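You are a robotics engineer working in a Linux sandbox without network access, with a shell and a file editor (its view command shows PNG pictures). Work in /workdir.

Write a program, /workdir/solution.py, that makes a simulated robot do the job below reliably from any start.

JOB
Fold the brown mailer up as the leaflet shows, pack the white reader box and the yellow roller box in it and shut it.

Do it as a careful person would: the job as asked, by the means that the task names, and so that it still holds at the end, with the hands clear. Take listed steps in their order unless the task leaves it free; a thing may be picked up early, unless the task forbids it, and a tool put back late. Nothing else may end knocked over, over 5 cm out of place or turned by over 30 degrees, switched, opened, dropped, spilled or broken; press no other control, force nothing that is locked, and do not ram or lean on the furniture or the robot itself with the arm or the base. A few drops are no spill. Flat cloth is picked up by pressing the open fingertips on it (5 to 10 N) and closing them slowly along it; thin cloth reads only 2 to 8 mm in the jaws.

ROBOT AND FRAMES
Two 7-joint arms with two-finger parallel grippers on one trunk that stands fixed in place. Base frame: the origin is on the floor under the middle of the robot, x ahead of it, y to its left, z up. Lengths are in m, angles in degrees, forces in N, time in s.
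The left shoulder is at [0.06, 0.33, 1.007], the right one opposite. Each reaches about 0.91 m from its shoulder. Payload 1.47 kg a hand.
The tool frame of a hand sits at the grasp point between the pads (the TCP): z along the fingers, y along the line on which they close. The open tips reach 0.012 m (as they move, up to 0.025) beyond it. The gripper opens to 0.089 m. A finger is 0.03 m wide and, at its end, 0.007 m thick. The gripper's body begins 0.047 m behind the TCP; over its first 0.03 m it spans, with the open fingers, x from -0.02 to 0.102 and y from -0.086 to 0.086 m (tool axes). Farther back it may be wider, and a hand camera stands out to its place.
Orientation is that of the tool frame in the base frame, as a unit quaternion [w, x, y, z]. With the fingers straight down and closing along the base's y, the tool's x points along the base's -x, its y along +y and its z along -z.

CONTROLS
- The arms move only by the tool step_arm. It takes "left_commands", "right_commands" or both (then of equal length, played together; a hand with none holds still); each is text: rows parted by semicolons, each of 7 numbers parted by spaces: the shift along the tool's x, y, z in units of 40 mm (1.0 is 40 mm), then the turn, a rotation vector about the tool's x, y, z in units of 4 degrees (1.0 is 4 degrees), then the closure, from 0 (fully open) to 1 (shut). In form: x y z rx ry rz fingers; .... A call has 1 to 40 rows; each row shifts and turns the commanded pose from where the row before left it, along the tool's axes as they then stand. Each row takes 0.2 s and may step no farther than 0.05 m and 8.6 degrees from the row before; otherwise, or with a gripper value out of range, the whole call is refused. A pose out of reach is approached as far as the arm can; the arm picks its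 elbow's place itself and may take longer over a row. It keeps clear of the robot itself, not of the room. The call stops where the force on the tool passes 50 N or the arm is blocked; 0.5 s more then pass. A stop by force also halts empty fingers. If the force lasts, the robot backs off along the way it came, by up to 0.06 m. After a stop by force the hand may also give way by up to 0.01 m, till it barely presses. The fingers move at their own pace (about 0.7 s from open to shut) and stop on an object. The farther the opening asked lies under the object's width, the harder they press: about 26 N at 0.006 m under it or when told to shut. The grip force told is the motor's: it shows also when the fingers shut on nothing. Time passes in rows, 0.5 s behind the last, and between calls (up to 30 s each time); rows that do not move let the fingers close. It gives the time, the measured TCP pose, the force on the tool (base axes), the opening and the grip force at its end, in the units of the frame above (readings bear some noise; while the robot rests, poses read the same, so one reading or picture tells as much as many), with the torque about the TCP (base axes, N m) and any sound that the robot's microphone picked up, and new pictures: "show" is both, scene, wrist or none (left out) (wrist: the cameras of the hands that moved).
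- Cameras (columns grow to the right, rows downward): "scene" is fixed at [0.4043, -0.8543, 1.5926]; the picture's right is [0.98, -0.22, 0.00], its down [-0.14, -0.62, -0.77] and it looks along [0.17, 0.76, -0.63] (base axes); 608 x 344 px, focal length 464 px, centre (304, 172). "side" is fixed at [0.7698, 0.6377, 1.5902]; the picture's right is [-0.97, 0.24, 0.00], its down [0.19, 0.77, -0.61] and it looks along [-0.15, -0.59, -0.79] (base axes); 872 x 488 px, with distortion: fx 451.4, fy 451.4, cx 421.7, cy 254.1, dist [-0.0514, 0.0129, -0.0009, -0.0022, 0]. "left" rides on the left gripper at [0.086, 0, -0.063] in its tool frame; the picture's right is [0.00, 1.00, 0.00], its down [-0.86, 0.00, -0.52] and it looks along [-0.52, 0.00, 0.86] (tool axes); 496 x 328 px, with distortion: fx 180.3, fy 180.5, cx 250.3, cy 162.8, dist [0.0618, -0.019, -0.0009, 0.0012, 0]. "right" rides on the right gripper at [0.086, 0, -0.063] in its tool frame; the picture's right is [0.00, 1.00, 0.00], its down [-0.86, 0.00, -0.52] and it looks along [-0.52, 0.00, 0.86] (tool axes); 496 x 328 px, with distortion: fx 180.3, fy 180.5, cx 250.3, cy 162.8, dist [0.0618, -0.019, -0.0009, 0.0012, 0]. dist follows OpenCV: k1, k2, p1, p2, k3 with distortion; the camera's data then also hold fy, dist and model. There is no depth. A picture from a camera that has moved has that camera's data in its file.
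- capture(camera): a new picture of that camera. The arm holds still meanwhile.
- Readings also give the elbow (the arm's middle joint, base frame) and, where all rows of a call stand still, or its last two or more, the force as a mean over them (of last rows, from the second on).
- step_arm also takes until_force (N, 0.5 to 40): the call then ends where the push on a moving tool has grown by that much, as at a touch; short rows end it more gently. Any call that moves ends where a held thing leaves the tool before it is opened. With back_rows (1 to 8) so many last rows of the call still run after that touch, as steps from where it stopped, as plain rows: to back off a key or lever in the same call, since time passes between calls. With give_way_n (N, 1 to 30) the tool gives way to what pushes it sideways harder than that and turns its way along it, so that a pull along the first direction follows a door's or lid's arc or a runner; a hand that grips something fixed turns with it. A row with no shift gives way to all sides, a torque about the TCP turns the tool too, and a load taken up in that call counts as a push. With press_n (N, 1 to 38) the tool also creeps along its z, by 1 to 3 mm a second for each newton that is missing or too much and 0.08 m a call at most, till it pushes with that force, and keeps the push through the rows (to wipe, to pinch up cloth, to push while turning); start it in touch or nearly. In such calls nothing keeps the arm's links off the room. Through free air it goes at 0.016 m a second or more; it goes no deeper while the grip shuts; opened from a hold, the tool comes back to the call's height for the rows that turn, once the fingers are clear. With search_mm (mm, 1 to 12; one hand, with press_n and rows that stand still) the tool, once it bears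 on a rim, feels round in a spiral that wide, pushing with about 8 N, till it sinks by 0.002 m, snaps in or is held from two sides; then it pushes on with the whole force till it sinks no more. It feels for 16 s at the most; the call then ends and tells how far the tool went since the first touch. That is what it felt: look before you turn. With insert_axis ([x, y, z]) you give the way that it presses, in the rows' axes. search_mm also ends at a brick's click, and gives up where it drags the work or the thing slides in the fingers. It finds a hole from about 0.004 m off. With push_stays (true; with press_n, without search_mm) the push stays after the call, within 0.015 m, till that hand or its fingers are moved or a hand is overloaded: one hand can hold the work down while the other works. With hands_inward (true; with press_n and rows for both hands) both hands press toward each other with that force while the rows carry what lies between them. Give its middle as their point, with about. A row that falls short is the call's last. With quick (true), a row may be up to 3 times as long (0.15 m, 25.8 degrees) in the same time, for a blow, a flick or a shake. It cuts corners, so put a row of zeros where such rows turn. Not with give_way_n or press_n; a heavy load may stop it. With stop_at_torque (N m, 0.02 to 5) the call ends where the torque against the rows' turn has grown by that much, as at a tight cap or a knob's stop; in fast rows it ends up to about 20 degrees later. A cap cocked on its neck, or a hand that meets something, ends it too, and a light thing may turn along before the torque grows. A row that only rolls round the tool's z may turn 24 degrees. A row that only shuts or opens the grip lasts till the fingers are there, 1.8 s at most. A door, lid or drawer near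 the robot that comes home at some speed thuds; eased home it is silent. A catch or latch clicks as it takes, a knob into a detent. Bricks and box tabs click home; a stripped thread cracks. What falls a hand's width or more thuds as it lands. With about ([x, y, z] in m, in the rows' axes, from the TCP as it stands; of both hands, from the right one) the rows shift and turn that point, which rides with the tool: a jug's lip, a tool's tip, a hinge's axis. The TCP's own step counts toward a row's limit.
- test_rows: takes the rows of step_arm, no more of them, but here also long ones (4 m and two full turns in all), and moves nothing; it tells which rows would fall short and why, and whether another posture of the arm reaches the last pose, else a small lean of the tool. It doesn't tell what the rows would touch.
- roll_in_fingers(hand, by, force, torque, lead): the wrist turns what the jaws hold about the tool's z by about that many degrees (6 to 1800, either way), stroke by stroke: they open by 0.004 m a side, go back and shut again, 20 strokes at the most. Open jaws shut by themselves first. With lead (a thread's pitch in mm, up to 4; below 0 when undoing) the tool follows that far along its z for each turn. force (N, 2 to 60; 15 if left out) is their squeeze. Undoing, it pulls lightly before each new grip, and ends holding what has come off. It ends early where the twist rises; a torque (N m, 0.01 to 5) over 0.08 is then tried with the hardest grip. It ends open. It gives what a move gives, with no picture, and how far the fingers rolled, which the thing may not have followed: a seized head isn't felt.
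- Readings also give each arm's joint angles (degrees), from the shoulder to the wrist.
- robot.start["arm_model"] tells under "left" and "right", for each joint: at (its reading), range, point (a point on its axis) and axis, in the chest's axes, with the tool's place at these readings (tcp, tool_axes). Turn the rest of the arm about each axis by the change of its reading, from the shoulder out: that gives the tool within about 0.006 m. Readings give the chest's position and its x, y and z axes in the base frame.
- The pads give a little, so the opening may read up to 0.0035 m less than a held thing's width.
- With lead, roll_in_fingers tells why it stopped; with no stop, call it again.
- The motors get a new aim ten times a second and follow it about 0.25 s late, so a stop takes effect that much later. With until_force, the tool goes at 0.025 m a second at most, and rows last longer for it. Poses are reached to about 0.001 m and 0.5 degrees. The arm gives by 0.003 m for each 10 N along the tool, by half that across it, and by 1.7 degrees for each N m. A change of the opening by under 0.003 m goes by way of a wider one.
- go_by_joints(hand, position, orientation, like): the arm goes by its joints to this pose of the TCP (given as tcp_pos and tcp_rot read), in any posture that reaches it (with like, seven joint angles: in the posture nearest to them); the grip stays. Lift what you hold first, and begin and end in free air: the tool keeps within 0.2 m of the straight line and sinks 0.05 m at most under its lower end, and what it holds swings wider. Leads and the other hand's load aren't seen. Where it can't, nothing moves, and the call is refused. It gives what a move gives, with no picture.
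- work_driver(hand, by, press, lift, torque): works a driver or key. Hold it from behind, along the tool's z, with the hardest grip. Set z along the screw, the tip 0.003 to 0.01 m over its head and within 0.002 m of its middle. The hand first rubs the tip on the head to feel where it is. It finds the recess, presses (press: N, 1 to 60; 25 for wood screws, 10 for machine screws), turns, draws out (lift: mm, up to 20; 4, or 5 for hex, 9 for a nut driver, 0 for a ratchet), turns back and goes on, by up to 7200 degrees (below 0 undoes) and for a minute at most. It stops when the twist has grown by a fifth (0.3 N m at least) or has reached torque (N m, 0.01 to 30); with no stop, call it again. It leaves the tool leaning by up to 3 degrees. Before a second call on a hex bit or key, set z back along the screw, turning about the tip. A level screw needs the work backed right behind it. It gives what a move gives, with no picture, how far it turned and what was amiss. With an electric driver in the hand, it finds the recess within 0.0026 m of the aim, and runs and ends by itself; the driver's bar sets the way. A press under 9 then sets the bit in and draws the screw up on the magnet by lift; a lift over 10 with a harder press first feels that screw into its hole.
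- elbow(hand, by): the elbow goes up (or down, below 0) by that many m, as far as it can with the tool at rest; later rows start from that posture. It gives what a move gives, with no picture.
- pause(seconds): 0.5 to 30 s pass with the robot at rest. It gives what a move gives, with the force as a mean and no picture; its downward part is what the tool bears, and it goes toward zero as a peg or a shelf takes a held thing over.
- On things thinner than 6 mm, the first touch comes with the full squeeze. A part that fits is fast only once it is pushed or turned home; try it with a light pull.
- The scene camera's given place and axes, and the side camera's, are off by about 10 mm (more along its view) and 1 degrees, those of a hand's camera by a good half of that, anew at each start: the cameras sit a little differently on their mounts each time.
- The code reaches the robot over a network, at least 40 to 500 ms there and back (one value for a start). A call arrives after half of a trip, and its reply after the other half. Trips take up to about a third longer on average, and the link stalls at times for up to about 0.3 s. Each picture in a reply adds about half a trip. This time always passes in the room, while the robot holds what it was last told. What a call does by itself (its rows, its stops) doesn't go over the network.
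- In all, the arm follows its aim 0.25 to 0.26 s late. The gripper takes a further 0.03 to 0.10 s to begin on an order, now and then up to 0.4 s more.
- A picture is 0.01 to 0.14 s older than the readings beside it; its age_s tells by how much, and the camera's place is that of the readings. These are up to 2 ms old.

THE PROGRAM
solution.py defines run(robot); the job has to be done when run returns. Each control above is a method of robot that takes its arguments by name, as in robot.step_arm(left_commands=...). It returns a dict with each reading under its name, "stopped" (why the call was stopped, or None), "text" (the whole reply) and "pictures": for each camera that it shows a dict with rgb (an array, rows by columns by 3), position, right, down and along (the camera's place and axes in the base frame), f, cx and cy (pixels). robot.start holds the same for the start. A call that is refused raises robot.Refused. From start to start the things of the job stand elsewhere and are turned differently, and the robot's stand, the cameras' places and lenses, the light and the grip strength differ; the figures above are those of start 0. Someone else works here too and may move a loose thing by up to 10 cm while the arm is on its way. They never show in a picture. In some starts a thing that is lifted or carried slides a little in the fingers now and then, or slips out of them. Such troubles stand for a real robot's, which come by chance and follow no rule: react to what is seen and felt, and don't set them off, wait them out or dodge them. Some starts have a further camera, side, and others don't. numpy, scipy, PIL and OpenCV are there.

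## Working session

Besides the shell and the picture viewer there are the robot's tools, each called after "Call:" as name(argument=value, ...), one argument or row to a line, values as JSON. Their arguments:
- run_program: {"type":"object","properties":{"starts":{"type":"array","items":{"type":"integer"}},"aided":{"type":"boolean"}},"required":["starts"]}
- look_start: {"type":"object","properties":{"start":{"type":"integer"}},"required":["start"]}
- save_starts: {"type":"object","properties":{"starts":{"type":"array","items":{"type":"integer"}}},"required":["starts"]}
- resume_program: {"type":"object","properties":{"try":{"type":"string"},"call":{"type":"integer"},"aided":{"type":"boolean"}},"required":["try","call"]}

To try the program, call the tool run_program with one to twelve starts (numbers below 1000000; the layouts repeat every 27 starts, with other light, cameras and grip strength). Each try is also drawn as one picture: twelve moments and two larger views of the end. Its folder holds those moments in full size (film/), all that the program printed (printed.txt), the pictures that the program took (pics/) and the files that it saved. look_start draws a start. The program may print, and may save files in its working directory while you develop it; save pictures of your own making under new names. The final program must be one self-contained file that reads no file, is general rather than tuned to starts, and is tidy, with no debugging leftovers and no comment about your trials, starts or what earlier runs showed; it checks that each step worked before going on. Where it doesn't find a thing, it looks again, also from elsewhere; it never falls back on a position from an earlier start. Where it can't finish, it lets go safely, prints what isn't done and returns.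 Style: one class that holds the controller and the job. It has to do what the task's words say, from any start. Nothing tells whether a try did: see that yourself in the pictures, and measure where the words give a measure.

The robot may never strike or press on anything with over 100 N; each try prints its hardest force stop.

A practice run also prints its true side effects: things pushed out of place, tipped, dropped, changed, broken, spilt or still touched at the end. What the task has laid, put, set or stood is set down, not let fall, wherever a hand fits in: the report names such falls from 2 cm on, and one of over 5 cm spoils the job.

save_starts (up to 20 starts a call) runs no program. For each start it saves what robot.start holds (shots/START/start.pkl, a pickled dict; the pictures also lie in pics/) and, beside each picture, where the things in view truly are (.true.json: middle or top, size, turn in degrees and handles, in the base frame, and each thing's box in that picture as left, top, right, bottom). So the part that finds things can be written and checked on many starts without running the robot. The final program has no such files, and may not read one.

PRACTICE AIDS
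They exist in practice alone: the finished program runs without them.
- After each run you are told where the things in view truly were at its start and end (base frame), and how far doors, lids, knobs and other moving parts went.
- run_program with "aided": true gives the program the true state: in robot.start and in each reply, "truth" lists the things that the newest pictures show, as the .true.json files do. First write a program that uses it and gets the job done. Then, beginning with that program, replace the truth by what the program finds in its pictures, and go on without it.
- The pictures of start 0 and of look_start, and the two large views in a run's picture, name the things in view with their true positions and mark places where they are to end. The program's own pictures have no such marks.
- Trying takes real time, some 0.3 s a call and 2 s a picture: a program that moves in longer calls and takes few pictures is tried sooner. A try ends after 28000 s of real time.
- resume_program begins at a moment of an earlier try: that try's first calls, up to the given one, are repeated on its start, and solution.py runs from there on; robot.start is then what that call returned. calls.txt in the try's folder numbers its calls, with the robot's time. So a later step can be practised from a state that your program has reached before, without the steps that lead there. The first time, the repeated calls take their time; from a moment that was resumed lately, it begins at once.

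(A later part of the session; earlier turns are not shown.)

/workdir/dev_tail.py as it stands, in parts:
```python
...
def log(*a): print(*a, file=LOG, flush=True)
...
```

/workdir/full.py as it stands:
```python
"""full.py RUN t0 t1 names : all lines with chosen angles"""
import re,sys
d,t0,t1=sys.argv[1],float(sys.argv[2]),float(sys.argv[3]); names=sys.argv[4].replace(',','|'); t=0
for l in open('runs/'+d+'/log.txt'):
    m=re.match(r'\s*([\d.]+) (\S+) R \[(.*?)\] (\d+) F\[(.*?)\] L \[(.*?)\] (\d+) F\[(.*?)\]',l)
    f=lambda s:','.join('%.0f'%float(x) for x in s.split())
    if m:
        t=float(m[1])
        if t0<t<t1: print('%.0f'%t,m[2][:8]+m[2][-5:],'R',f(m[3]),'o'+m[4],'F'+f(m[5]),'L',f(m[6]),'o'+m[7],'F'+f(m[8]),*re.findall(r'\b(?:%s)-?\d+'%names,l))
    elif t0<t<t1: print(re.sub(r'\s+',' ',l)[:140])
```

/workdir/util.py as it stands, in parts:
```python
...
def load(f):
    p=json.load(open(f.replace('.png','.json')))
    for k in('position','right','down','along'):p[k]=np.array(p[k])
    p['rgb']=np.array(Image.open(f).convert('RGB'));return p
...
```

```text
truly, at the end (base frame, m): brown mailer middle [0.403, -0.048, 0.741], turned -92.0 degrees; white reader box middle [0.404, -0.076, 0.752], turned -2.0 degrees; brown mailer inside top [0.407, -0.049, 0.743], turned -92.0 degrees; yellow roller box middle [0.409, -0.022, 0.752], turned -3.0 degrees; brown mailer right wall top middle [0.399, -0.144, 0.803], turned to 83.6 degrees (shut 90.0, open 0.0); brown mailer left wall top middle [0.407, 0.047, 0.803], turned to 82.7 degrees (shut 90.0, open 0.0); brown mailer right outer wall middle [0.399, -0.147, 0.772], turned to 89.6 degrees (shut 90.0, open 0.0); brown mailer right lid wing middle [0.4, -0.136, 0.778], turned to 89.0 degrees (shut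 90.0, open 0.0); brown mailer right front ear middle [0.367, -0.142, 0.771], turned to 89.5 degrees (shut 90.0, open 0.0); brown mailer right inner wall middle [0.4, -0.14, 0.773], turned to 95.7 degrees (shut 90.0, open 0.0); brown mailer left outer wall middle [0.408, 0.05, 0.772], turned to 89.6 degrees (shut 90.0, open 0.0); brown mailer left front ear middle [0.375, 0.048, 0.771], turned to 89.5 degrees (shut 90.0, open 0.0); brown mailer left lid wing middle [0.408, 0.039, 0.778], turned to 89.0 degrees (shut 90.0, open 0.0); brown mailer left inner wall middle [0.407, 0.043, 0.773], turned to 96.5 degrees (shut 90.0, open 0.0); brown mailer right back ear middle [0.43, -0.145, 0.77], turned to 89.5 degrees (shut 90.0, open 0.0); brown mailer left back ear middle [0.438, 0.045, 0.77], turned to 89.5 degrees (shut 90.0, open 0.0)
truly, parts that move: brown mailer right front ear turns from 90 (shut) to 0 (open) degrees: -0 at the start, -18 to 144.1 on the way, 89.5 at the end; brown mailer right outer wall turns from 90 (shut) to 0 (open) degrees: -0 at the start, -0 to 90.8 on the way, 89.6 at the end; brown mailer right wall top turns from 90 (shut) to 0 (open) degrees: 0 at the start, 0 to 99.1 on the way, 83.6 at the end; brown mailer front wall turns from 90 (shut) to 0 (open) degrees: 0 at the start, -2.3 to 144.3 on the way, 89.1 at the end; brown mailer right inner wall turns from 90 (shut) to 0 (open) degrees: 0 at the start, 0 to 107.6 on the way, 95.7 at the end; brown mailer right back ear turns from 90 (shut) to 0 (open) degrees: 0 at the start, -4 to 150.2 on the way, 89.5 at the end; brown mailer left back ear turns from 90 (shut) to 0 (open) degrees: 0 at the start, -5.3 to 146.4 on the way, 89.5 at the end; brown mailer left lid wing turns from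 90 (shut) to 0 (open) degrees: 0 at the start, 0 to 155.4 on the way, 89 at the end
The mailer is folded, packed and shut.

start 2036: the program ran to its end; ended at 568 s after 334 calls; force stops 0; side effects: none; picture: runs/076_start2036/film.png
truly, at the start (base frame, m): brown mailer middle [0.515, 0.021, 0.741], turned -70.0 degrees; white reader box middle [0.763, -0.197, 0.749], turned 150.0 degrees; brown mailer inside top [0.518, 0.022, 0.743], turned -70.0 degrees; yellow roller box middle [0.7, 0.283, 0.749], turned -122.0 degrees; brown mailer left wall top middle [0.458, 0.174, 0.741], turned to 0.0 degrees (shut 90.0, open 0.0); brown mailer left inner wall middle [0.447, 0.205, 0.741], turned to 0.0 degrees (shut 90.0, open 0.0); brown mailer left outer wall middle [0.47, 0.142, 0.741], turned to -0.0 degrees (shut 90.0, open 0.0); brown mailer left front ear middle [0.393, 0.104, 0.741], turned to -0.0 degrees (shut 90.0, open 0.0); brown mailer left back ear middle [0.553, 0.163, 0.741], turned to 0.0 degrees (shut 90.0, open 0.0); red keypad box middle [0.458, 0.33, 0.749], turned -98.0 degrees; brown mailer front wall middle [0.433, -0.009, 0.741], turned to 0.0 degrees (shut 90.0, open 0.0); brown mailer back wall middle [0.596, 0.051, 0.741], turned to -0.0 degrees (shut 90.0, open 0.0); brown mailer left lid wing middle [0.639, 0.183, 0.741], turned to 0.0 degrees (shut 90.0, open 0.0); spare printer module middle [0.605, 0.331, 0.756], turned -66.0 degrees; green display box middle [0.481, -0.324, 0.749], turned -89.0 degrees; brown mailer lid middle [0.676, 0.08, 0.741], turned to -0.0 degrees (shut 90.0, open 0.0)
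truly, at the end (base frame, m): brown mailer middle [0.497, 0.02, 0.741], turned -93.0 degrees; white reader box middle [0.499, -0.005, 0.752], turned 177.0 degrees; brown mailer inside top [0.501, 0.019, 0.743], turned -93.0 degrees; yellow roller box middle [0.501, 0.045, 0.752], turned 177.0 degrees; brown mailer right wall top middle [0.492, -0.076, 0.803], turned to 81.7 degrees (shut 90.0, open 0.0); brown mailer left wall top middle [0.501, 0.115, 0.803], turned to 82.5 degrees (shut 90.0, open 0.0); brown mailer right outer wall middle [0.492, -0.079, 0.772], turned to 89.6 degrees (shut 90.0, open 0.0); brown mailer right lid wing middle [0.493, -0.068, 0.778], turned to 89.0 degrees (shut 90.0, open 0.0); brown mailer right front ear middle [0.461, -0.074, 0.771], turned to 89.5 degrees (shut 90.0, open 0.0); brown mailer right inner wall middle [0.493, -0.072, 0.773], turned to 97.5 degrees (shut 90.0, open 0.0); brown mailer left front ear middle [0.469, 0.116, 0.771], turned to 89.5 degrees (shut 90.0, open 0.0); brown mailer left outer wall middle [0.501, 0.118, 0.772], turned to 89.6 degrees (shut 90.0, open 0.0); brown mailer left lid wing middle [0.501, 0.107, 0.778], turned to 89.0 degrees (shut 90.0, open 0.0); brown mailer left inner wall middle [0.501, 0.111, 0.773], turned to 96.7 degrees (shut 90.0, open 0.0); brown mailer right back ear middle [0.523, -0.077, 0.77], turned to 89.5 degrees (shut 90.0, open 0.0); brown mailer left back ear middle [0.532, 0.113, 0.77], turned to 89.5 degrees (shut 90.0, open 0.0)
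truly, parts that move: brown mailer left wall top turns from 90 (shut) to 0 (open) degrees: 0 at the start, -0.2 to 99.1 on the way, 82.5 at the end; brown mailer left inner wall turns from 90 (shut) to 0 (open) degrees: 0 at the start, 0 to 110 on the way, 96.7 at the end; brown mailer left outer wall turns from 90 (shut) to 0 (open) degrees: -0 at the start, -0.8 to 90.5 on the way, 89.6 at the end; brown mailer left front ear turns from 90 (shut) to 0 (open) degrees: -0 at the start, -14.6 to 148 on the way, 89.5 at the end; brown mailer left back ear turns from 90 (shut) to 0 (open) degrees: 0 at the start, -5.3 to 148 on the way, 89.5 at the end; brown mailer front wall turns from 90 (shut) to 0 (open) degrees: 0 at the start, 0 to 142.8 on the way, 89.1 at the end; brown mailer back wall turns from 90 (shut) to 0 (open) degrees: -0 at the start, -0.1 to 140 on the way, 91.2 at the end; brown mailer left lid wing turns from 90 (shut) to 0 (open) degrees: 0 at the start, 0 to 157 on the way, 89 at the end
The mailer is folded, packed and shut.

start 2038: the program ran to its end; ended at 620 s after 336 calls; force stops 0; side effects: none; picture: runs/076_start2038/film.png
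truly, at the start (base frame, m): brown mailer middle [0.469, 0.032, 0.742], turned -121.0 degrees; white reader box middle [0.608, -0.239, 0.749], turned 18.0 degrees; brown mailer inside top [0.473, 0.03, 0.743], turned -121.0 degrees; yellow roller box middle [0.616, 0.311, 0.749], turned 131.0 degrees; spare printer module middle [0.503, 0.299, 0.756], turned -77.0 degrees; red keypad box middle [0.401, 0.239, 0.749], turned -71.0 degrees; brown mailer left front ear middle [0.457, 0.178, 0.742], turned to -0.0 degrees (shut 90.0, open 0.0); brown mailer left wall top middle [0.553, 0.171, 0.742], turned to -0.0 degrees (shut 90.0, open 0.0); brown mailer left outer wall middle [0.536, 0.142, 0.742], turned to 0.0 degrees (shut 90.0, open 0.0); brown mailer left inner wall middle [0.57, 0.2, 0.742], turned to -0.0 degrees (shut 90.0, open 0.0); brown mailer front wall middle [0.395, 0.076, 0.742], turned to -0.0 degrees (shut 90.0, open 0.0); brown mailer left back ear middle [0.604, 0.09, 0.742], turned to -0.0 degrees (shut 90.0, open 0.0); brown mailer right inner wall middle [0.368, -0.137, 0.742], turned to -0.0 degrees (shut 90.0, open 0.0); brown mailer right wall top middle [0.385, -0.108, 0.742], turned to -0.0 degrees (shut 90.0, open 0.0); brown mailer right outer wall middle [0.403, -0.079, 0.742], turned to 0.0 degrees (shut 90.0, open 0.0); brown mailer back wall middle [0.544, -0.013, 0.742], turned to 0.0 degrees (shut 90.0, open 0.0)
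truly, at the end (base frame, m): brown mailer middle [0.43, -0.053, 0.741], turned -95.0 degrees; white reader box middle [0.429, -0.079, 0.752], turned 175.0 degrees; brown mailer inside top [0.434, -0.053, 0.743], turned -95.0 degrees; yellow roller box middle [0.434, -0.025, 0.752], turned 175.0 degrees; brown mailer right wall top middle [0.423, -0.148, 0.803], turned to 84.2 degrees (shut 90.0, open 0.0); brown mailer left wall top middle [0.438, 0.042, 0.803], turned to 89.9 degrees (shut 90.0, open 0.0); brown mailer right outer wall middle [0.422, -0.151, 0.772], turned to 89.6 degrees (shut 90.0, open 0.0); brown mailer right lid wing middle [0.424, -0.14, 0.778], turned to 89.0 degrees (shut 90.0, open 0.0); brown mailer right inner wall middle [0.423, -0.144, 0.773], turned to 95.1 degrees (shut 90.0, open 0.0); brown mailer left front ear middle [0.406, 0.045, 0.771], turned to 89.5 degrees (shut 90.0, open 0.0); brown mailer left outer wall middle [0.438, 0.045, 0.772], turned to 89.5 degrees (shut 90.0, open 0.0); brown mailer right back ear middle [0.453, -0.15, 0.77], turned to 89.5 degrees (shut 90.0, open 0.0); brown mailer left lid wing middle [0.438, 0.034, 0.778], turned to 89.0 degrees (shut 90.0, open 0.0); brown mailer left inner wall middle [0.438, 0.038, 0.773], turned to 89.4 degrees (shut 90.0, open 0.0); brown mailer left back ear middle [0.469, 0.039, 0.77], turned to 89.5 degrees (shut 90.0, open 0.0); red keypad box middle [0.401, 0.239, 0.749], turned -71.0 degrees
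truly, parts that move: brown mailer left front ear turns from 90 (shut) to 0 (open) degrees: -0 at the start, -17.8 to 147.8 on the way, 89.5 at the end; brown mailer left wall top turns from 90 (shut) to 0 (open) degrees: -0 at the start, -0.2 to 99.2 on the way, 89.9 at the end; brown mailer left outer wall turns from 90 (shut) to 0 (open) degrees: 0 at the start, -0.7 to 90.9 on the way, 89.5 at the end; brown mailer left inner wall turns from 90 (shut) to 0 (open) degrees: -0 at the start, -0 to 109.2 on the way, 89.4 at the end; brown mailer front wall turns from 90 (shut) to 0 (open) degrees: -0 at the start, -0 to 144 on the way, 89.1 at the end; brown mailer left back ear turns from 90 (shut) to 0 (open) degrees: -0 at the start, -6.1 to 146.5 on the way, 89.5 at the end; brown mailer right inner wall turns from 90 (shut) to 0 (open) degrees: -0 at the start, -0 to 109 on the way, 95.1 at the end; brown mailer right wall top turns from 90 (shut) to 0 (open) degrees: -0 at the start, -0 to 99 on the way, 84.2 at the end
The mailer is folded, packed and shut.

start 2039: the program ran to its end; ended at 741 s after 332 calls; force stops 0; side effects: none; picture: runs/076_start2039/film.png
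truly, at the start (base frame, m): brown mailer middle [0.469, -0.015, 0.741], turned -110.0 degrees; white reader box middle [0.589, -0.269, 0.749], turned -141.0 degrees; brown mailer inside top [0.472, -0.016, 0.743], turned -110.0 degrees; yellow roller box middle [0.705, 0.291, 0.749], turned -120.0 degrees; cover sheet middle [0.56, 0.57, 0.776], turned 0.0 degrees; sheet rest middle [0.56, 0.57, 0.757], turned 0.0 degrees; short divider middle [0.43, 0.87, 0.756], turned -90.0 degrees; short divider middle [0.46, 0.87, 0.756], turned -90.0 degrees; short divider middle [0.4, 0.87, 0.756], turned -90.0 degrees; divider rack middle [0.445, 0.87, 0.746], turned -90.0 degrees; brown mailer right inner wall middle [0.403, -0.2, 0.741], turned to 0.0 degrees (shut 90.0, open 0.0); brown mailer right wall top middle [0.414, -0.168, 0.741], turned to 0.0 degrees (shut 90.0, open 0.0); brown mailer right outer wall middle [0.425, -0.136, 0.741], turned to -0.0 degrees (shut 90.0, open 0.0); green display box middle [0.433, -0.33, 0.749], turned -118.0 degrees; brown mailer right back ear middle [0.509, -0.157, 0.741], turned to 0.0 degrees (shut 90.0, open 0.0); brown mailer right front ear middle [0.348, -0.099, 0.741], turned to -0.0 degrees (shut 90.0, open 0.0)
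truly, at the end (base frame, m): brown mailer middle [0.473, -0.027, 0.741], turned -94.0 degrees; white reader box middle [0.474, -0.057, 0.752], turned 176.0 degrees; brown mailer inside top [0.477, -0.027, 0.743], turned -94.0 degrees; yellow roller box middle [0.476, -0.003, 0.752], turned 175.0 degrees; brown mailer right wall top middle [0.466, -0.122, 0.803], turned to 82.8 degrees (shut 90.0, open 0.0); brown mailer left wall top middle [0.481, 0.068, 0.803], turned to 82.1 degrees (shut 90.0, open 0.0); brown mailer right outer wall middle [0.466, -0.125, 0.772], turned to 89.6 degrees (shut 90.0, open 0.0); brown mailer right lid wing middle [0.467, -0.114, 0.778], turned to 89.0 degrees (shut 90.0, open 0.0); brown mailer right inner wall middle [0.466, -0.118, 0.773], turned to 96.5 degrees (shut 90.0, open 0.0); brown mailer right front ear middle [0.434, -0.12, 0.771], turned to 89.5 degrees (shut 90.0, open 0.0); brown mailer left front ear middle [0.449, 0.07, 0.771], turned to 89.5 degrees (shut 90.0, open 0.0); brown mailer left outer wall middle [0.481, 0.071, 0.772], turned to 89.6 degrees (shut 90.0, open 0.0); brown mailer left lid wing middle [0.481, 0.06, 0.778], turned to 89.0 degrees (shut 90.0, open 0.0); brown mailer right back ear middle [0.497, -0.124, 0.77], turned to 89.5 degrees (shut 90.0, open 0.0); brown mailer left inner wall middle [0.48, 0.064, 0.773], turned to 97.1 degrees (shut 90.0, open 0.0); brown mailer left back ear middle [0.511, 0.065, 0.77], turned to 89.5 degrees (shut 90.0, open 0.0)
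truly, parts that move: brown mailer right inner wall turns from 90 (shut) to 0 (open) degrees: 0 at the start, 0 to 109.1 on the way, 96.5 at the end; brown mailer right wall top turns from 90 (shut) to 0 (open) degrees: 0 at the start, 0 to 98.9 on the way, 82.8 at the end; brown mailer right outer wall turns from 90 (shut) to 0 (open) degrees: -0 at the start, -0 to 90.4 on the way, 89.6 at the end; brown mailer right back ear turns from 90 (shut) to 0 (open) degrees: 0 at the start, -5.2 to 148.4 on the way, 89.5 at the end; brown mailer right front ear turns from 90 (shut) to 0 (open) degrees: -0 at the start, -14.7 to 146.5 on the way, 89.5 at the end; brown mailer right lid wing turns from 90 (shut) to 0 (open) degrees: 0 at the start, -14.2 to 157.9 on the way, 89 at the end; brown mailer left front ear turns from 90 (shut) to 0 (open) degrees: -0 at the start, -14.7 to 145.9 on the way, 89.5 at the end; brown mailer left wall top turns from 90 (shut) to 0 (open) degrees: 0 at the start, -0.2 to 99 on the way, 82.1 at the end
The mailer is folded, packed and shut.

start 2042: the program ran to its end; ended at 695 s after 351 calls; force stops 1, the hardest at 62 N; side effects: none; picture: runs/076_start2042/film.png
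truly, at the start (base frame, m): brown mailer middle [0.538, 0.066, 0.741], turned -116.0 degrees; white reader box middle [0.76, -0.212, 0.749], turned 151.0 degrees; brown mailer inside top [0.541, 0.064, 0.743], turned -116.0 degrees; yellow roller box middle [0.84, 0.272, 0.749], turned -24.0 degrees; red keypad box middle [0.472, 0.351, 0.749], turned -114.0 degrees; brown mailer left front ear middle [0.512, 0.211, 0.741], turned to -0.0 degrees (shut 90.0, open 0.0); brown mailer right inner wall middle [0.453, -0.111, 0.741], turned to 0.0 degrees (shut 90.0, open 0.0); green display box middle [0.51, -0.227, 0.749], turned -97.0 degrees; spare printer module middle [0.601, 0.367, 0.756], turned -69.0 degrees; brown mailer left wall top middle [0.608, 0.213, 0.741], turned to 0.0 degrees (shut 90.0, open 0.0); brown mailer left outer wall middle [0.593, 0.182, 0.741], turned to -0.0 degrees (shut 90.0, open 0.0); brown mailer left inner wall middle [0.622, 0.243, 0.741], turned to 0.0 degrees (shut 90.0, open 0.0); brown mailer front wall middle [0.459, 0.103, 0.741], turned to 0.0 degrees (shut 90.0, open 0.0); brown mailer right wall top middle [0.467, -0.081, 0.741], turned to 0.0 degrees (shut 90.0, open 0.0); brown mailer right outer wall middle [0.482, -0.051, 0.741], turned to -0.0 degrees (shut 90.0, open 0.0); brown mailer right back ear middle [0.563, -0.079, 0.741], turned to 0.0 degrees (shut 90.0, open 0.0)
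truly, at the end (base frame, m): brown mailer middle [0.469, 0.077, 0.741], turned -124.0 degrees; white reader box middle [0.455, 0.049, 0.752], turned 150.0 degrees; brown mailer inside top [0.473, 0.075, 0.743], turned -124.0 degrees; yellow roller box middle [0.482, 0.097, 0.752], turned -34.0 degrees; brown mailer right wall top middle [0.416, -0.002, 0.802], turned to 93.8 degrees (shut 90.0, open 0.0); brown mailer left wall top middle [0.522, 0.156, 0.802], turned to 90.5 degrees (shut 90.0, open 0.0); brown mailer right back ear middle [0.442, -0.019, 0.77], turned to 89.5 degrees (shut 90.0, open 0.0); brown mailer left front ear middle [0.496, 0.174, 0.771], turned to 89.5 degrees (shut 90.0, open 0.0); brown mailer right lid wing middle [0.421, 0.004, 0.778], turned to 89.0 degrees (shut 90.0, open 0.0); brown mailer right outer wall middle [0.414, -0.005, 0.772], turned to 89.6 degrees (shut 90.0, open 0.0); brown mailer right inner wall middle [0.418, 0.001, 0.772], turned to 85.5 degrees (shut 90.0, open 0.0); red keypad box middle [0.472, 0.351, 0.749], turned -114.0 degrees; brown mailer left lid wing middle [0.518, 0.149, 0.778], turned to 89.0 degrees (shut 90.0, open 0.0); brown mailer left outer wall middle [0.524, 0.159, 0.772], turned to 89.5 degrees (shut 90.0, open 0.0); brown mailer left inner wall middle [0.52, 0.153, 0.772], turned to 88.8 degrees (shut 90.0, open 0.0); brown mailer right front ear middle [0.39, 0.016, 0.771], turned to 89.5 degrees (shut 90.0, open 0.0)
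truly, parts that move: brown mailer left front ear turns from 90 (shut) to 0 (open) degrees: -0 at the start, -12.5 to 147.4 on the way, 89.5 at the end; brown mailer right inner wall turns from 90 (shut) to 0 (open) degrees: 0 at the start, 0 to 100.2 on the way, 85.5 at the end; brown mailer left wall top turns from 90 (shut) to 0 (open) degrees: 0 at the start, -0.2 to 98.7 on the way, 90.5 at the end; brown mailer left outer wall turns from 90 (shut) to 0 (open) degrees: -0 at the start, -0.7 to 90.8 on the way, 89.5 at the end; brown mailer left inner wall turns from 90 (shut) to 0 (open) degrees: 0 at the start, 0 to 110.2 on the way, 88.8 at the end; brown mailer front wall turns from 90 (shut) to 0 (open) degrees: 0 at the start, 0 to 141.8 on the way, 89.1 at the end; brown mailer right wall top turns from 90 (shut) to 0 (open) degrees: 0 at the start, 0 to 98.6 on the way, 93.8 at the end; brown mailer right outer wall turns from 90 (shut) to 0 (open) degrees: -0 at the start, -0 to 90.7 on the way, 89.6 at the end
Trying to shut the lid: the arm was stopped: stopped in row 4 (right hand): the force on the tool passed its limit at 62 N (the readings are from after the stop); the commanded pose is now the measured one
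The mailer is folded, packed and shut.
```

```bash
cd /workdir && rm -rf /tmp/src_076 && cp -r src /tmp/src_076; grep -n "STAGE\|TROUBLE" runs/076_start2042/log.txt | tail -8; grep "LOOK" runs/076_start2042/log.txt | sed -E 's/ +/ /g' | awk '{for(i=1;i<=NF;i++) if($i=="at") printf "%s(%s,%s,%s) ", substr($2,1,8), $(i+1),$(i+2),$(i+3)} END{print ""}'; grep -n "STAGE [45]\|TROUBLE" runs/076_start2031/log.txt
```

```text
189:== STAGE 10 roll in the left wall 384.4
214:== STAGE 11 pack the white reader box 435.9
234:== STAGE 12 pack the yellow roller box 478.1
255:== STAGE 13 fold the tuck flap 533.6
267:== STAGE 14 fold the right wing 564.9
275:== STAGE 15 fold the left wing 581.8
290:== STAGE 16 shut the lid 612.4
306:== TROUBLE RuntimeError('the arm was stopped: stopped in row 4 (right hand): the force on the tool passed its limit at 62 N (the readings are from after the stop); the commanded pose is now the measured one')
slide:84(538,66,-115.7) slide:85(503,62,-97.6) fold_fro(502,62,-97.5) fold_fro(502,62,-97.5) fold_fro(503,62,-97.5) fold_fro(503,61,-97.4) hold_fro(503,61,-97.4) start_ba(501,61,-97.7) fold_bac(501,60,-97.7) fold_bac(500,60,-97.7) hold_fro(501,60,-97.7) fold_ear(500,61,-98.0) fold_ear(500,61,-98.1) hold_fro(499,62,-98.0) fold_ear(500,61,-98.4) fold_ear(500,61,-98.5) raise_si(500,61,-98.4) raise_si(499,58,-99.0) hold_fro(499,59,-98.8) raise_si(501,58,-99.1) raise_si(502,57,-99.5) square_w(503,56,-99.7) square_w(503,55,-99.9) square_w(503,54,-100.2) roll_sid(502,54,-100.4) hold_sid(502,54,-100.8) roll_sid(501,54,-101.3) pack:149(502,56,-101.2) pack:149(502,56,-101.3) pack:149(503,56,-101.4) pack:149(503,56,-101.3) hold_sid(503,55,-101.1) fold_tuc(503,54,-101.1) fold_win(504,54,-100.9) fold_win(504,54,-100.9) hold_sid(504,54,-101.0) fold_win(503,53,-101.1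) fold_win(504,55,-101.2) shut_lid(504,53,-101.3) shut_lid(475,76,-121.1) shut_lid(470,77,-123.8) 
74:== STAGE 4 fold in the right ears 153.7
89:== STAGE 5 fold in the left ears 186.9
92:== TROUBLE RuntimeError('the arm was stopped: stopped in row 2 (left hand): the force on the tool passed its limit at 50 N (the readings are from after the stop); the commanded pose is now the measured one')
```

```bash
cd /workdir && python full.py 076_start2042 612 700 lid,tf,rlw,llw,bw,fw; echo; python lg.py 076_start2031 153 195 all; grep -A22 "^6[34][0-9.]* .*shut_lid" runs/076_start2042/raw.txt | grep "shut_lid\|right_joint\|right_force\|stopped" | cut -c1-150
```

```text
612 fold_win:1547 R 94,-23,44 o10 F0,-0,17 L -191,-66,208 o0 F0,-1,0 rlw80 fw90 bw90 lid-1 tf54 llw81
 LOOK fold_wing:1548 q0.85 err [-0.7 0.2] -0.2 at 504 55 -101.2 tilt 0 rlw78/80 *llw82/81 liw95/97 
== STAGE 16 shut the lid 612.4 
615 release:e:921 R 97,-24,40 o38 F0,0,0 L -188,-67,208 o0 F-0,-0,-1 rlw80 fw90 bw90 lid-1 tf54 llw81
617 release:e:927 R 98,-52,125 o38 F1,1,-1 L -188,-67,208 o0 F-0,-0,-0 rlw80 tf54 fw90 lid-1 llw81 bw90
619 release:e:928 R 203,8,210 o38 F-0,-0,-0 L -188,-67,208 o0 F0,0,1 rlw80 llw81 tf54
624 shut_lid:1583 R 202,10,210 o38 F-0,0,1 L -188,-67,208 o0 F-0,0,-1 rlw80 llw81 tf54
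629 shut_lid:1583 R 202,10,210 o38 F-0,1,1 L -190,-68,210 o0 F0,0,1 rlw80 llw81 tf54
 LOOK shut_lid:1584 q0.97 err [ 0.5 -0. ] -0.3 at 504 53 -101.3 tilt 0 *lid-1/ rlw78/80 lwt85/82 liw95/97 
633 shut_lid:1585 R 201,10,210 o38 F0,1,1 L -139,-6,76 o0 F-0,0,-0 rlw80 llw81 tf54 lid-1 fw90 bw90
634 lean_on_:1553 R 201,10,210 o38 F-0,0,-1 L -99,-6,70 o0 F-0,1,0 llw81 lid-1 fw90 bw90 tf54 rlw80
636 lean_on_:1555 R 201,10,210 o38 F-1,-0,-0 L -101,-5,62 o0 F-1,2,13 llw81 lid-1 fw90 bw90 tf54 rlw80
639 shut_lid:1589 R 110,46,126 o85 F-0,0,-0 L -101,-5,62 o0 F-1,1,14 rlw80 llw81 lid-1
640 shut_lid:1589 R 80,16,102 o50 F2,5,6 L -102,-5,61 o0 F-2,0,15 rlw95 llw85 lid27
642 shut_lid:1589 R 80,14,100 o50 F2,9,14 L -102,-5,61 o0 F-2,1,14 rlw97 llw86 lid29
645 shut_lid:1589 R 56,-36,128 o90 F18,-4,13 L -115,-1,59 o0 F-18,3,15 rlw83 llw86 lid28
647 shut_lid:1589 R 57,-39,124 o82 F-0,-0,1 L -117,1,61 o0 F-2,1,4 rlw82 llw86 lid23 tf79
 !! stopped in row 4 (right hand): the force on the tool passed its limit at 62 N (the readings are from after the stop); the commanded pose
== TROUBLE RuntimeError('the arm was stopped: stopped in row 4 (right hand): the force on the tool passed its limit at 62 N (the readings ar
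649 release:e:921 R 57,-37,127 o89 F0,-2,0 L -115,0,61 o0 F-2,-0,4 rlw80 llw81 lid8 tf65
650 release:e:927 R 57,-19,208 o89 F-0,-0,0 L -115,0,61 o0 F-1,0,5 llw81 tf54 rlw80 lid8 fw90 bw91
652 release:e:928 R 199,8,208 o89 F-0,0,0 L -115,0,61 o0 F-1,0,3 llw81 lid8 fw90 bw91 tf54 rlw80
653 release:e:927 R 199,8,208 o89 F-1,0,0 L -168,4,141 o0 F0,1,-0 llw81 tf54 rlw80 lid8 fw90
655 release:e:928 R 199,8,208 o89 F-1,0,0 L -188,-69,208 o0 F0,0,-0 rlw80 llw81 tf54 lid8
656 shut_lid:1583 R 202,10,210 o89 F-0,2,-1 L -189,-69,208 o0 F1,-0,0 rlw80 llw81 tf54 lid8
658 shut_lid:1583 R 202,10,210 o89 F1,-1,-0 L -191,-68,210 o0 F-0,0,-0 rlw80 llw81 tf54 lid8
 LOOK shut_lid:1584 q0.99 err [-0.3 0.6] -0.1 at 475 76 -121.1 tilt 0 *lid9/8 rlw78/80 rwt85/95 lwt85/91 liw95/89 
662 shut_lid:1585 R 191,114,210 o89 F-0,0,-0 L -139,-3,73 o0 F0,0,-0 rlw80 llw81 tf54 lid8 fw90 bw91
663 lean_on_:1553 R 191,114,210 o89 F0,0,0 L -98,-2,68 o0 F0,-0,-1 llw82 lid8 fw90 bw91 tf54 rlw80
665 lean_on_:1555 R 191,114,210 o89 F-0,-0,0 L -100,-0,62 o0 F-1,1,14 llw81 lid8 bw91 fw90 tf54 rlw80
667 shut_lid:1589 R 111,32,127 o85 F0,-0,0 L -100,-1,62 o0 F-1,2,16 rlw80 llw81 lid8
669 shut_lid:1589 R 79,13,98 o50 F1,2,5 L -101,-1,62 o0 F-1,2,15 rlw98 llw91 lid34
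670 shut_lid:1589 R 79,5,90 o48 F-1,2,4 L -101,-1,62 o0 F-2,3,14 llw91 rlw100
673 shut_lid:1589 R 50,-36,122 o88 F1,2,3 L -102,-2,61 o0 F-2,1,13 llw89 tf54 rlw88 lid49
675 shut_lid:1589 R 44,-20,99 o45 F1,-2,2 L -101,-2,60 o0 F-2,1,13 llw89 tf122 lid48 rlw88
678 shut_lid:1589 R 44,-28,84 o47 F1,-3,5 L -102,-2,60 o0 F-2,-1,16 llw89 tf116 lid62 rlw88 fw90
679 lean_on_:1553 R 44,-28,83 o47 F0,-2,5 L -106,-5,59 o0 F-1,0,3 llw88 tf116 lid62 rlw88 fw90
681 lean_on_:1555 R 44,-28,83 o47 F1,-2,5 L -106,-4,58 o0 F-1,3,14 llw89 tf116 lid62 rlw88 fw90
683 shut_lid:1599 R 28,-60,71 o57 F0,2,3 L -106,-5,58 o0 F-2,2,15 llw89 lid91 fw89 tf88 rlw89
685 shut_lid:1599 R 28,-59,96 o57 F0,-0,-0 L -106,-5,58 o0 F-2,2,14 llw89 lid91 fw89 tf88 rlw89
686 shut_lid:1602 R 59,-58,187 o57 F1,-0,-0 L -106,-5,58 o0 F-0,1,15 llw89 lid91 tf88 fw89 bw91 rlw89
688 shut_lid:1604 R 187,77,211 o57 F0,0,-1 L -106,-5,58 o0 F-2,0,16 llw89 lid91 tf88 fw89 bw91
690 release:e:927 R 187,77,211 o57 F-1,0,-0 L -148,-0,129 o0 F-0,-0,-0 llw89 lid91 tf88 fw89 bw91
692 release:e:928 R 187,77,211 o57 F-0,0,-1 L -152,-130,209 o0 F-0,0,0 rlw89 llw89
694 shut_lid:1606 R 187,77,220 o89 F-1,0,-0 L -152,-130,221 o89 F-0,0,0 rlw89 llw89
 LOOK shut_lid:1607 q0.99 err [0. 0.7] 0.2 at 470 77 -123.8 tilt 0 *lid91/ rwt85/94 riw95/86 lwt85/90 liw95/89 

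154 release:928 L(-202 -30 211)o89
 LOOK fold_back_wall:1073 q0.91 err [ 0.6 -0.8] 0.4 at 441 67 -89.6 tilt 0 *bw68/ 
== STAGE 4 fold in the right ears 153.7 
155 fold_ears:1103 L(-201 -29 211)o89
156 hold_fron:950 L(-200 -29 210)o89
 LOOK hold_front_wall:951 q0.95 err [ 0.5 -0.6] 0.3 at 441 67 -89.7 tilt 0 
160 hold_fron:953 L(-50 -61 18)o3 G23,25 fw75 bw66
162 hold_fron:958 L(-52 -63 15)o3 F0,-0,4
 LOOK fold_ears:1105 q0.91 err [1.3 0.6] -0.3 at 439 68 -90.3 tilt 0 
167 fold_ear:1096 R(142 -105 16)o0 L(-51 -61 11)o3 F1,0,3 bw64
172 fold_ear:1096 R(72 -29 16)o0 F0,2,-0 L(-52 -62 8)o3 F-6,-8,20 rfe142
176 fold_ear:1096 R(170 -27 86)o0 L(-51 -62 6)o3 F-7,-9,26 rfe78
180 fold_ear:1096 R(147 87 20)o0 L(-52 -61 4)o3 F-1,-2,7 bw62
183 fold_ear:1096 R(70 30 21)o0 L(-52 -61 4)o3 F-5,-5,20 rbe145
185 fold_ear:1096 R(170 18 90)o0 L(-52 -61 3)o3 F-0,-1,5 rbe73
187 fold_ears:1111 R(200 -29 209)o0
 LOOK fold_ears:1112 q0.89 err [2.2 0.2] -0.2 at 435 71 -90.2 tilt 0 *bw64/62 *rfe78/78 *rbe72/73 
== STAGE 5 fold in the left ears 186.9 
188 release:921 R(204 -26 209)o0 L(-48 -59 2)o13 G22,3 fw72
 !! stopped in row 2 (left hand): the force on the tool passed its limit at 50 N (the readings are from after the stop); the commanded pose is now the measured one 
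== TROUBLE RuntimeError('the arm was stopped: stopped in row 2 (left hand): the force on the tool passed its limit at 50 N (the readings are from after the stop); the commanded pose is now t
189 release:928 R(201 -30 209)o0 L(-48 -56 2)o6 F-1,-0,3 G23,0
191 release:927 L(-49 -77 84)o31
192 release:928 L(-199 -31 210)o31
194 fold_ears:1103
195 hold_fron:950
 LOOK hold_front_wall:951 q0.94 err [ 1.2 -0. ] -0.0 at 436 72 -90.0 tilt 0 
632.9 shut_lid:1585 clock: 632.9
right_force: [0.8, -0.4, 0.7]
right_joint angles: [19.0, -3.3, 4.9, 119.5, 0.3, 63.7, 113.6]
638.6 shut_lid:1589 clock: 638.6
right_force: [0.3, 0.5, -0.5]
right_joint angles: [25.2, 11.8, -0.8, 122.1, 30.7, 37.2, 62.6]
640.4 shut_lid:1589 clock: 640.4
right_force: [4.4, -2.5, 6.1]
right_joint angles: [28.1, 11.5, 1.9, 126.1, 32.6, 30.9, 65.0]
641.9 shut_lid:1589 clock: 641.9
right_force: [8.0, -3.7, 13.9]
right_joint angles: [28.0, 11.3, 2.4, 127.3, 34.3, 28.8, 63.9]
645.2 shut_lid:1589 clock: 645.2
right_force: [-7.4, -17.1, 12.8]
right_joint angles: [36.2, 29.3, -4.9, 91.7, 19.8, 78.4, 124.5]
646.7 shut_lid:1589 clock: 646.7
right_force: [-0.4, 0.6, 1.1]
right_joint angles: [41.2, 20.8, -6.1, 104.0, 14.2, 64.4, 126.8]
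stopped in row 4 (right hand): the force on the tool passed its limit at 62 N (the readings are from after the stop); the commanded pose is now the me
```

```bash
cd /workdir && python - <<'EOF'
import glob,re
for d in sorted(glob.glob('runs/06[67]_*')+glob.glob('runs/076_*')):
    try: L=open(d+'/log.txt').read().split('== STAGE 16')[1].split('\n')
    except Exception: continue
    rows=[l for l in L if re.match(r'\s*[\d.]+ shut_lid',l) and 'R [' in l]
    rows=[l for l in rows if abs(float(re.search(r'L \[\s*(\S+)',l)[1]))<120][:8]
    out=[]
    for i,l in enumerate(rows[1:6]):
        m=re.match(r'\s*([\d.]+) (\S+) R \[(.*?)\] (\d+) F\[(.*?)\] L \[(.*?)\] (\d+) F\[(.*?)\]',l)
        F=[float(x) for x in m[5].split()]; 
        if i==0: out.append('L'+','.join('%.0f'%float(x) for x in m[6].split()))
        g=lambda n:(re.findall(r'\b%s(-?\d+)'%n,l) or ['-'])[0]
        out.append('F%.0f l%s w%s'%(sum(f*f for f in F)**.5,g('lid'),g('llw')))
    print(d[5:].replace('_start',':'),' | '.join(out))
EOF
grep -A22 "^\(156\|16[0-7]\|18[68]\)[0-9.]* " runs/076_start2031/raw.txt | grep "clock\|left_joint\|left_force\|left joints" | cut -c1-110 | paste -s | sed 's/\t\([0-9][0-9.]* [a-z_]*:\)/\n\1/g'; python - <<'EOF'
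import pickle
s=pickle.load(open('/workdir/shots/0/start.pkl','rb'))
for h in ('left','right'): print(h,s['arm_model'][h]['range'])
EOF
```

```text
066:1010 L-99,-2,62 | F4 l34 w92 | F5 l- w93 | F2 l50 w90 | F5 l52 w90 | F1 l64 w89
066:1012 L-102,-3,62 | F6 l30 w89 | F1 l31 w90 | F5 l- w90 | F3 l50 w89 | F5 l53 w89
066:1016 L-100,-3,62 | F7 l27 w89 | F3 l30 w91 | F3 l43 w92 | F4 l44 w90 | F4 l46 w90
066:1017 L-102,-0,61 | F6 l32 w90 | F3 l33 w90 | F4 l47 w90 | F4 l50 w89 | F4 l52 w89
066:1018 L-102,-2,61 | F8 l28 w86 | F4 l33 w89 | F6 l- w88 | F2 l49 w89 | F4 l53 w89
066:1020 L-100,-2,63 | F5 l34 w93 | F4 l- w94 | F3 l50 w93 | F4 l52 w93 | F4 l65 w95
066:1021 L-98,-4,63 | F8 l26 w91 | F3 l31 w94 | F5 l- w95 | F4 l50 w92 | F4 l53 w92
066:1022 L-100,-2,62 | F6 l34 w93 | F5 l- w93 | F3 l52 w92 | F5 l54 w92 | F4 l65 w92
066:1023 L-100,-4,63 | F4 l34 w93 | F5 l- w94 | F3 l51 w92 | F5 l54 w91 | F4 l64 w92
066:41 L-100,-3,62 | F5 l34 w92 | F5 l- w93 | F4 l50 w90 | F5 l52 w90 | F5 l62 w91
067:1000 L-99,-4,62 | F4 l33 w93 | F5 l- w94 | F3 l52 w92 | F4 l54 w92 | F5 l64 w92
067:1001 L-102,-2,62 | F4 l33 w90 | F5 l- w91 | F3 l50 w89 | F5 l53 w89 | F6 l63 w89
067:1002 L-103,0,61 | F5 l34 w89 | F5 l- w89 | F4 l51 w88 | F4 l54 w89 | F7 l64 w89
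067:1004 L-101,-4,62 | F6 l30 w92 | F4 l- w92 | F3 l48 w90 | F6 l52 w89 | F5 l63 w89
067:1005 L-100,-2,62 | F5 l34 w91 | F3 l37 w91 | F6 l- w91 | F3 l51 w90 | F4 l53 w90
067:1007 L-100,-2,62 | F5 l34 w92 | F5 l- w93 | F3 l51 w92 | F3 l53 w92 | F4 l52 w92
067:1008 L-100,-2,62 | F5 l33 w93 | F5 l- w93 | F3 l49 w91 | F2 l52 w91 | F4 l51 w91
067:1016 L-101,-1,62 | F2 l32 w91 | F5 l34 w91 | F4 l- w91 | F2 l51 w89 | F4 l53 w89
067:1019 L-100,-2,63 | F5 l34 w93 | F4 l- w94 | F4 l51 w91 | F4 l53 w91 | F3 l64 w91
067:1024 L-99,-1,63 | F4 l34 w94 | F4 l- w94 | F3 l50 w91 | F5 l52 w91 | F3 l64 w91
076:2026 L-99,-4,62 | F11 l28 w89 | F4 l- w93 | F4 l51 w91 | F3 l52 w91 | F3 l50 w91
076:2027 L-99,-1,63 | F5 l33 w94 | F4 l- w95 | F2 l50 w92 | F5 l52 w92 | F4 l64 w93
076:2028 L-100,-2,62 | F4 l30 w91 | F3 l36 w92 | F6 l46 w92 | F3 l50 w90 | F5 l54 w90
076:2031 L-100,-2,62 | F9 l27 w88 | F2 l33 w92 | F4 l- w92 | F2 l50 w91 | F5 l53 w90
076:2033 L-100,-1,62 | F4 l33 w92 | F4 l- w92 | F2 l50 w90 | F4 l52 w89 | F3 l62 w89
076:2034 L-101,-4,62 | F4 l33 w91 | F5 l- w91 | F3 l49 w89 | F5 l53 w89 | F5 l63 w89
076:2036 L-99,-1,62 | F2 l38 w94 | F5 l- w95 | F3 l53 w93 | F5 l55 w93 | F3 l65 w94
076:2038 L-99,-3,62 | F6 l33 w93 | F6 l- w94 | F3 l50 w92 | F5 l54 w92 | F4 l64 w92
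076:2039 L-100,-3,63 | F4 l34 w93 | F5 l- w94 | F4 l49 w92 | F3 l53 w92 | F5 l62 w92
076:2042 L-102,-5,61 | F8 l27 w85 | F16 l29 w86 | F23 l28 w86 | F1 l23 w86 | F0 l8 w81
160.4 hold_front_wall:953 clock: 160.4	left_force: [0.1, 0.0, 0.3]	left_joint angles: [-60.4, -9.4, 99.7, 157.8, -2.4, 9.2, 133.0]	left joints allow a turn about the tool's z of: [330.0, -90.0]
162.2 hold_front_wall:958 clock: 162.2	left_force: [-0.2, -0.4, 4.0]	left_joint angles: [-61.9, -9.9, 101.5, 158.2, -2.1, 8.3, 133.1]	left joints allow a turn about the tool's z of: [330.0, -90.0]
166.8 fold_ear:1096 clock: 166.8	left_force: [0.3, -1.3, 3.4]	left_joint angles: [-65.6, -10.2, 105.5, 158.2, -0.9, 7.9, 132.3]
171.6 fold_ear:1096 clock: 171.6
186.9 fold_ears:1111 clock: 186.9	left_force: [-0.5, -1.2, 4.2]	left_joint angles: [-73.2, -11.7, 114.3, 158.2, 4.5, 5.9, 128.4]
188.4 release:921 clock: 188.4	left_force: [-1.0, -0.9, 0.9]	left_joint angles: [-73.6, -11.6, 115.0, 158.2, 5.0, 6.0, 128.1]	left joints allow a turn about the tool's z of: [340.0, -100.0]
189.2 release:928 clock: 189.2
left [[-175.0, 175.0], [-116.0, 118.0], [-175.0, 175.0], [-3.0, 181.0], [-175.0, 175.0], [-95.0, 178.0], [-175.0, 175.0]]
right [[-175.0, 175.0], [-116.0, 118.0], [-175.0, 175.0], [-3.0, 181.0], [-175.0, 175.0], [-95.0, 178.0], [-175.0, 175.0]]
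```

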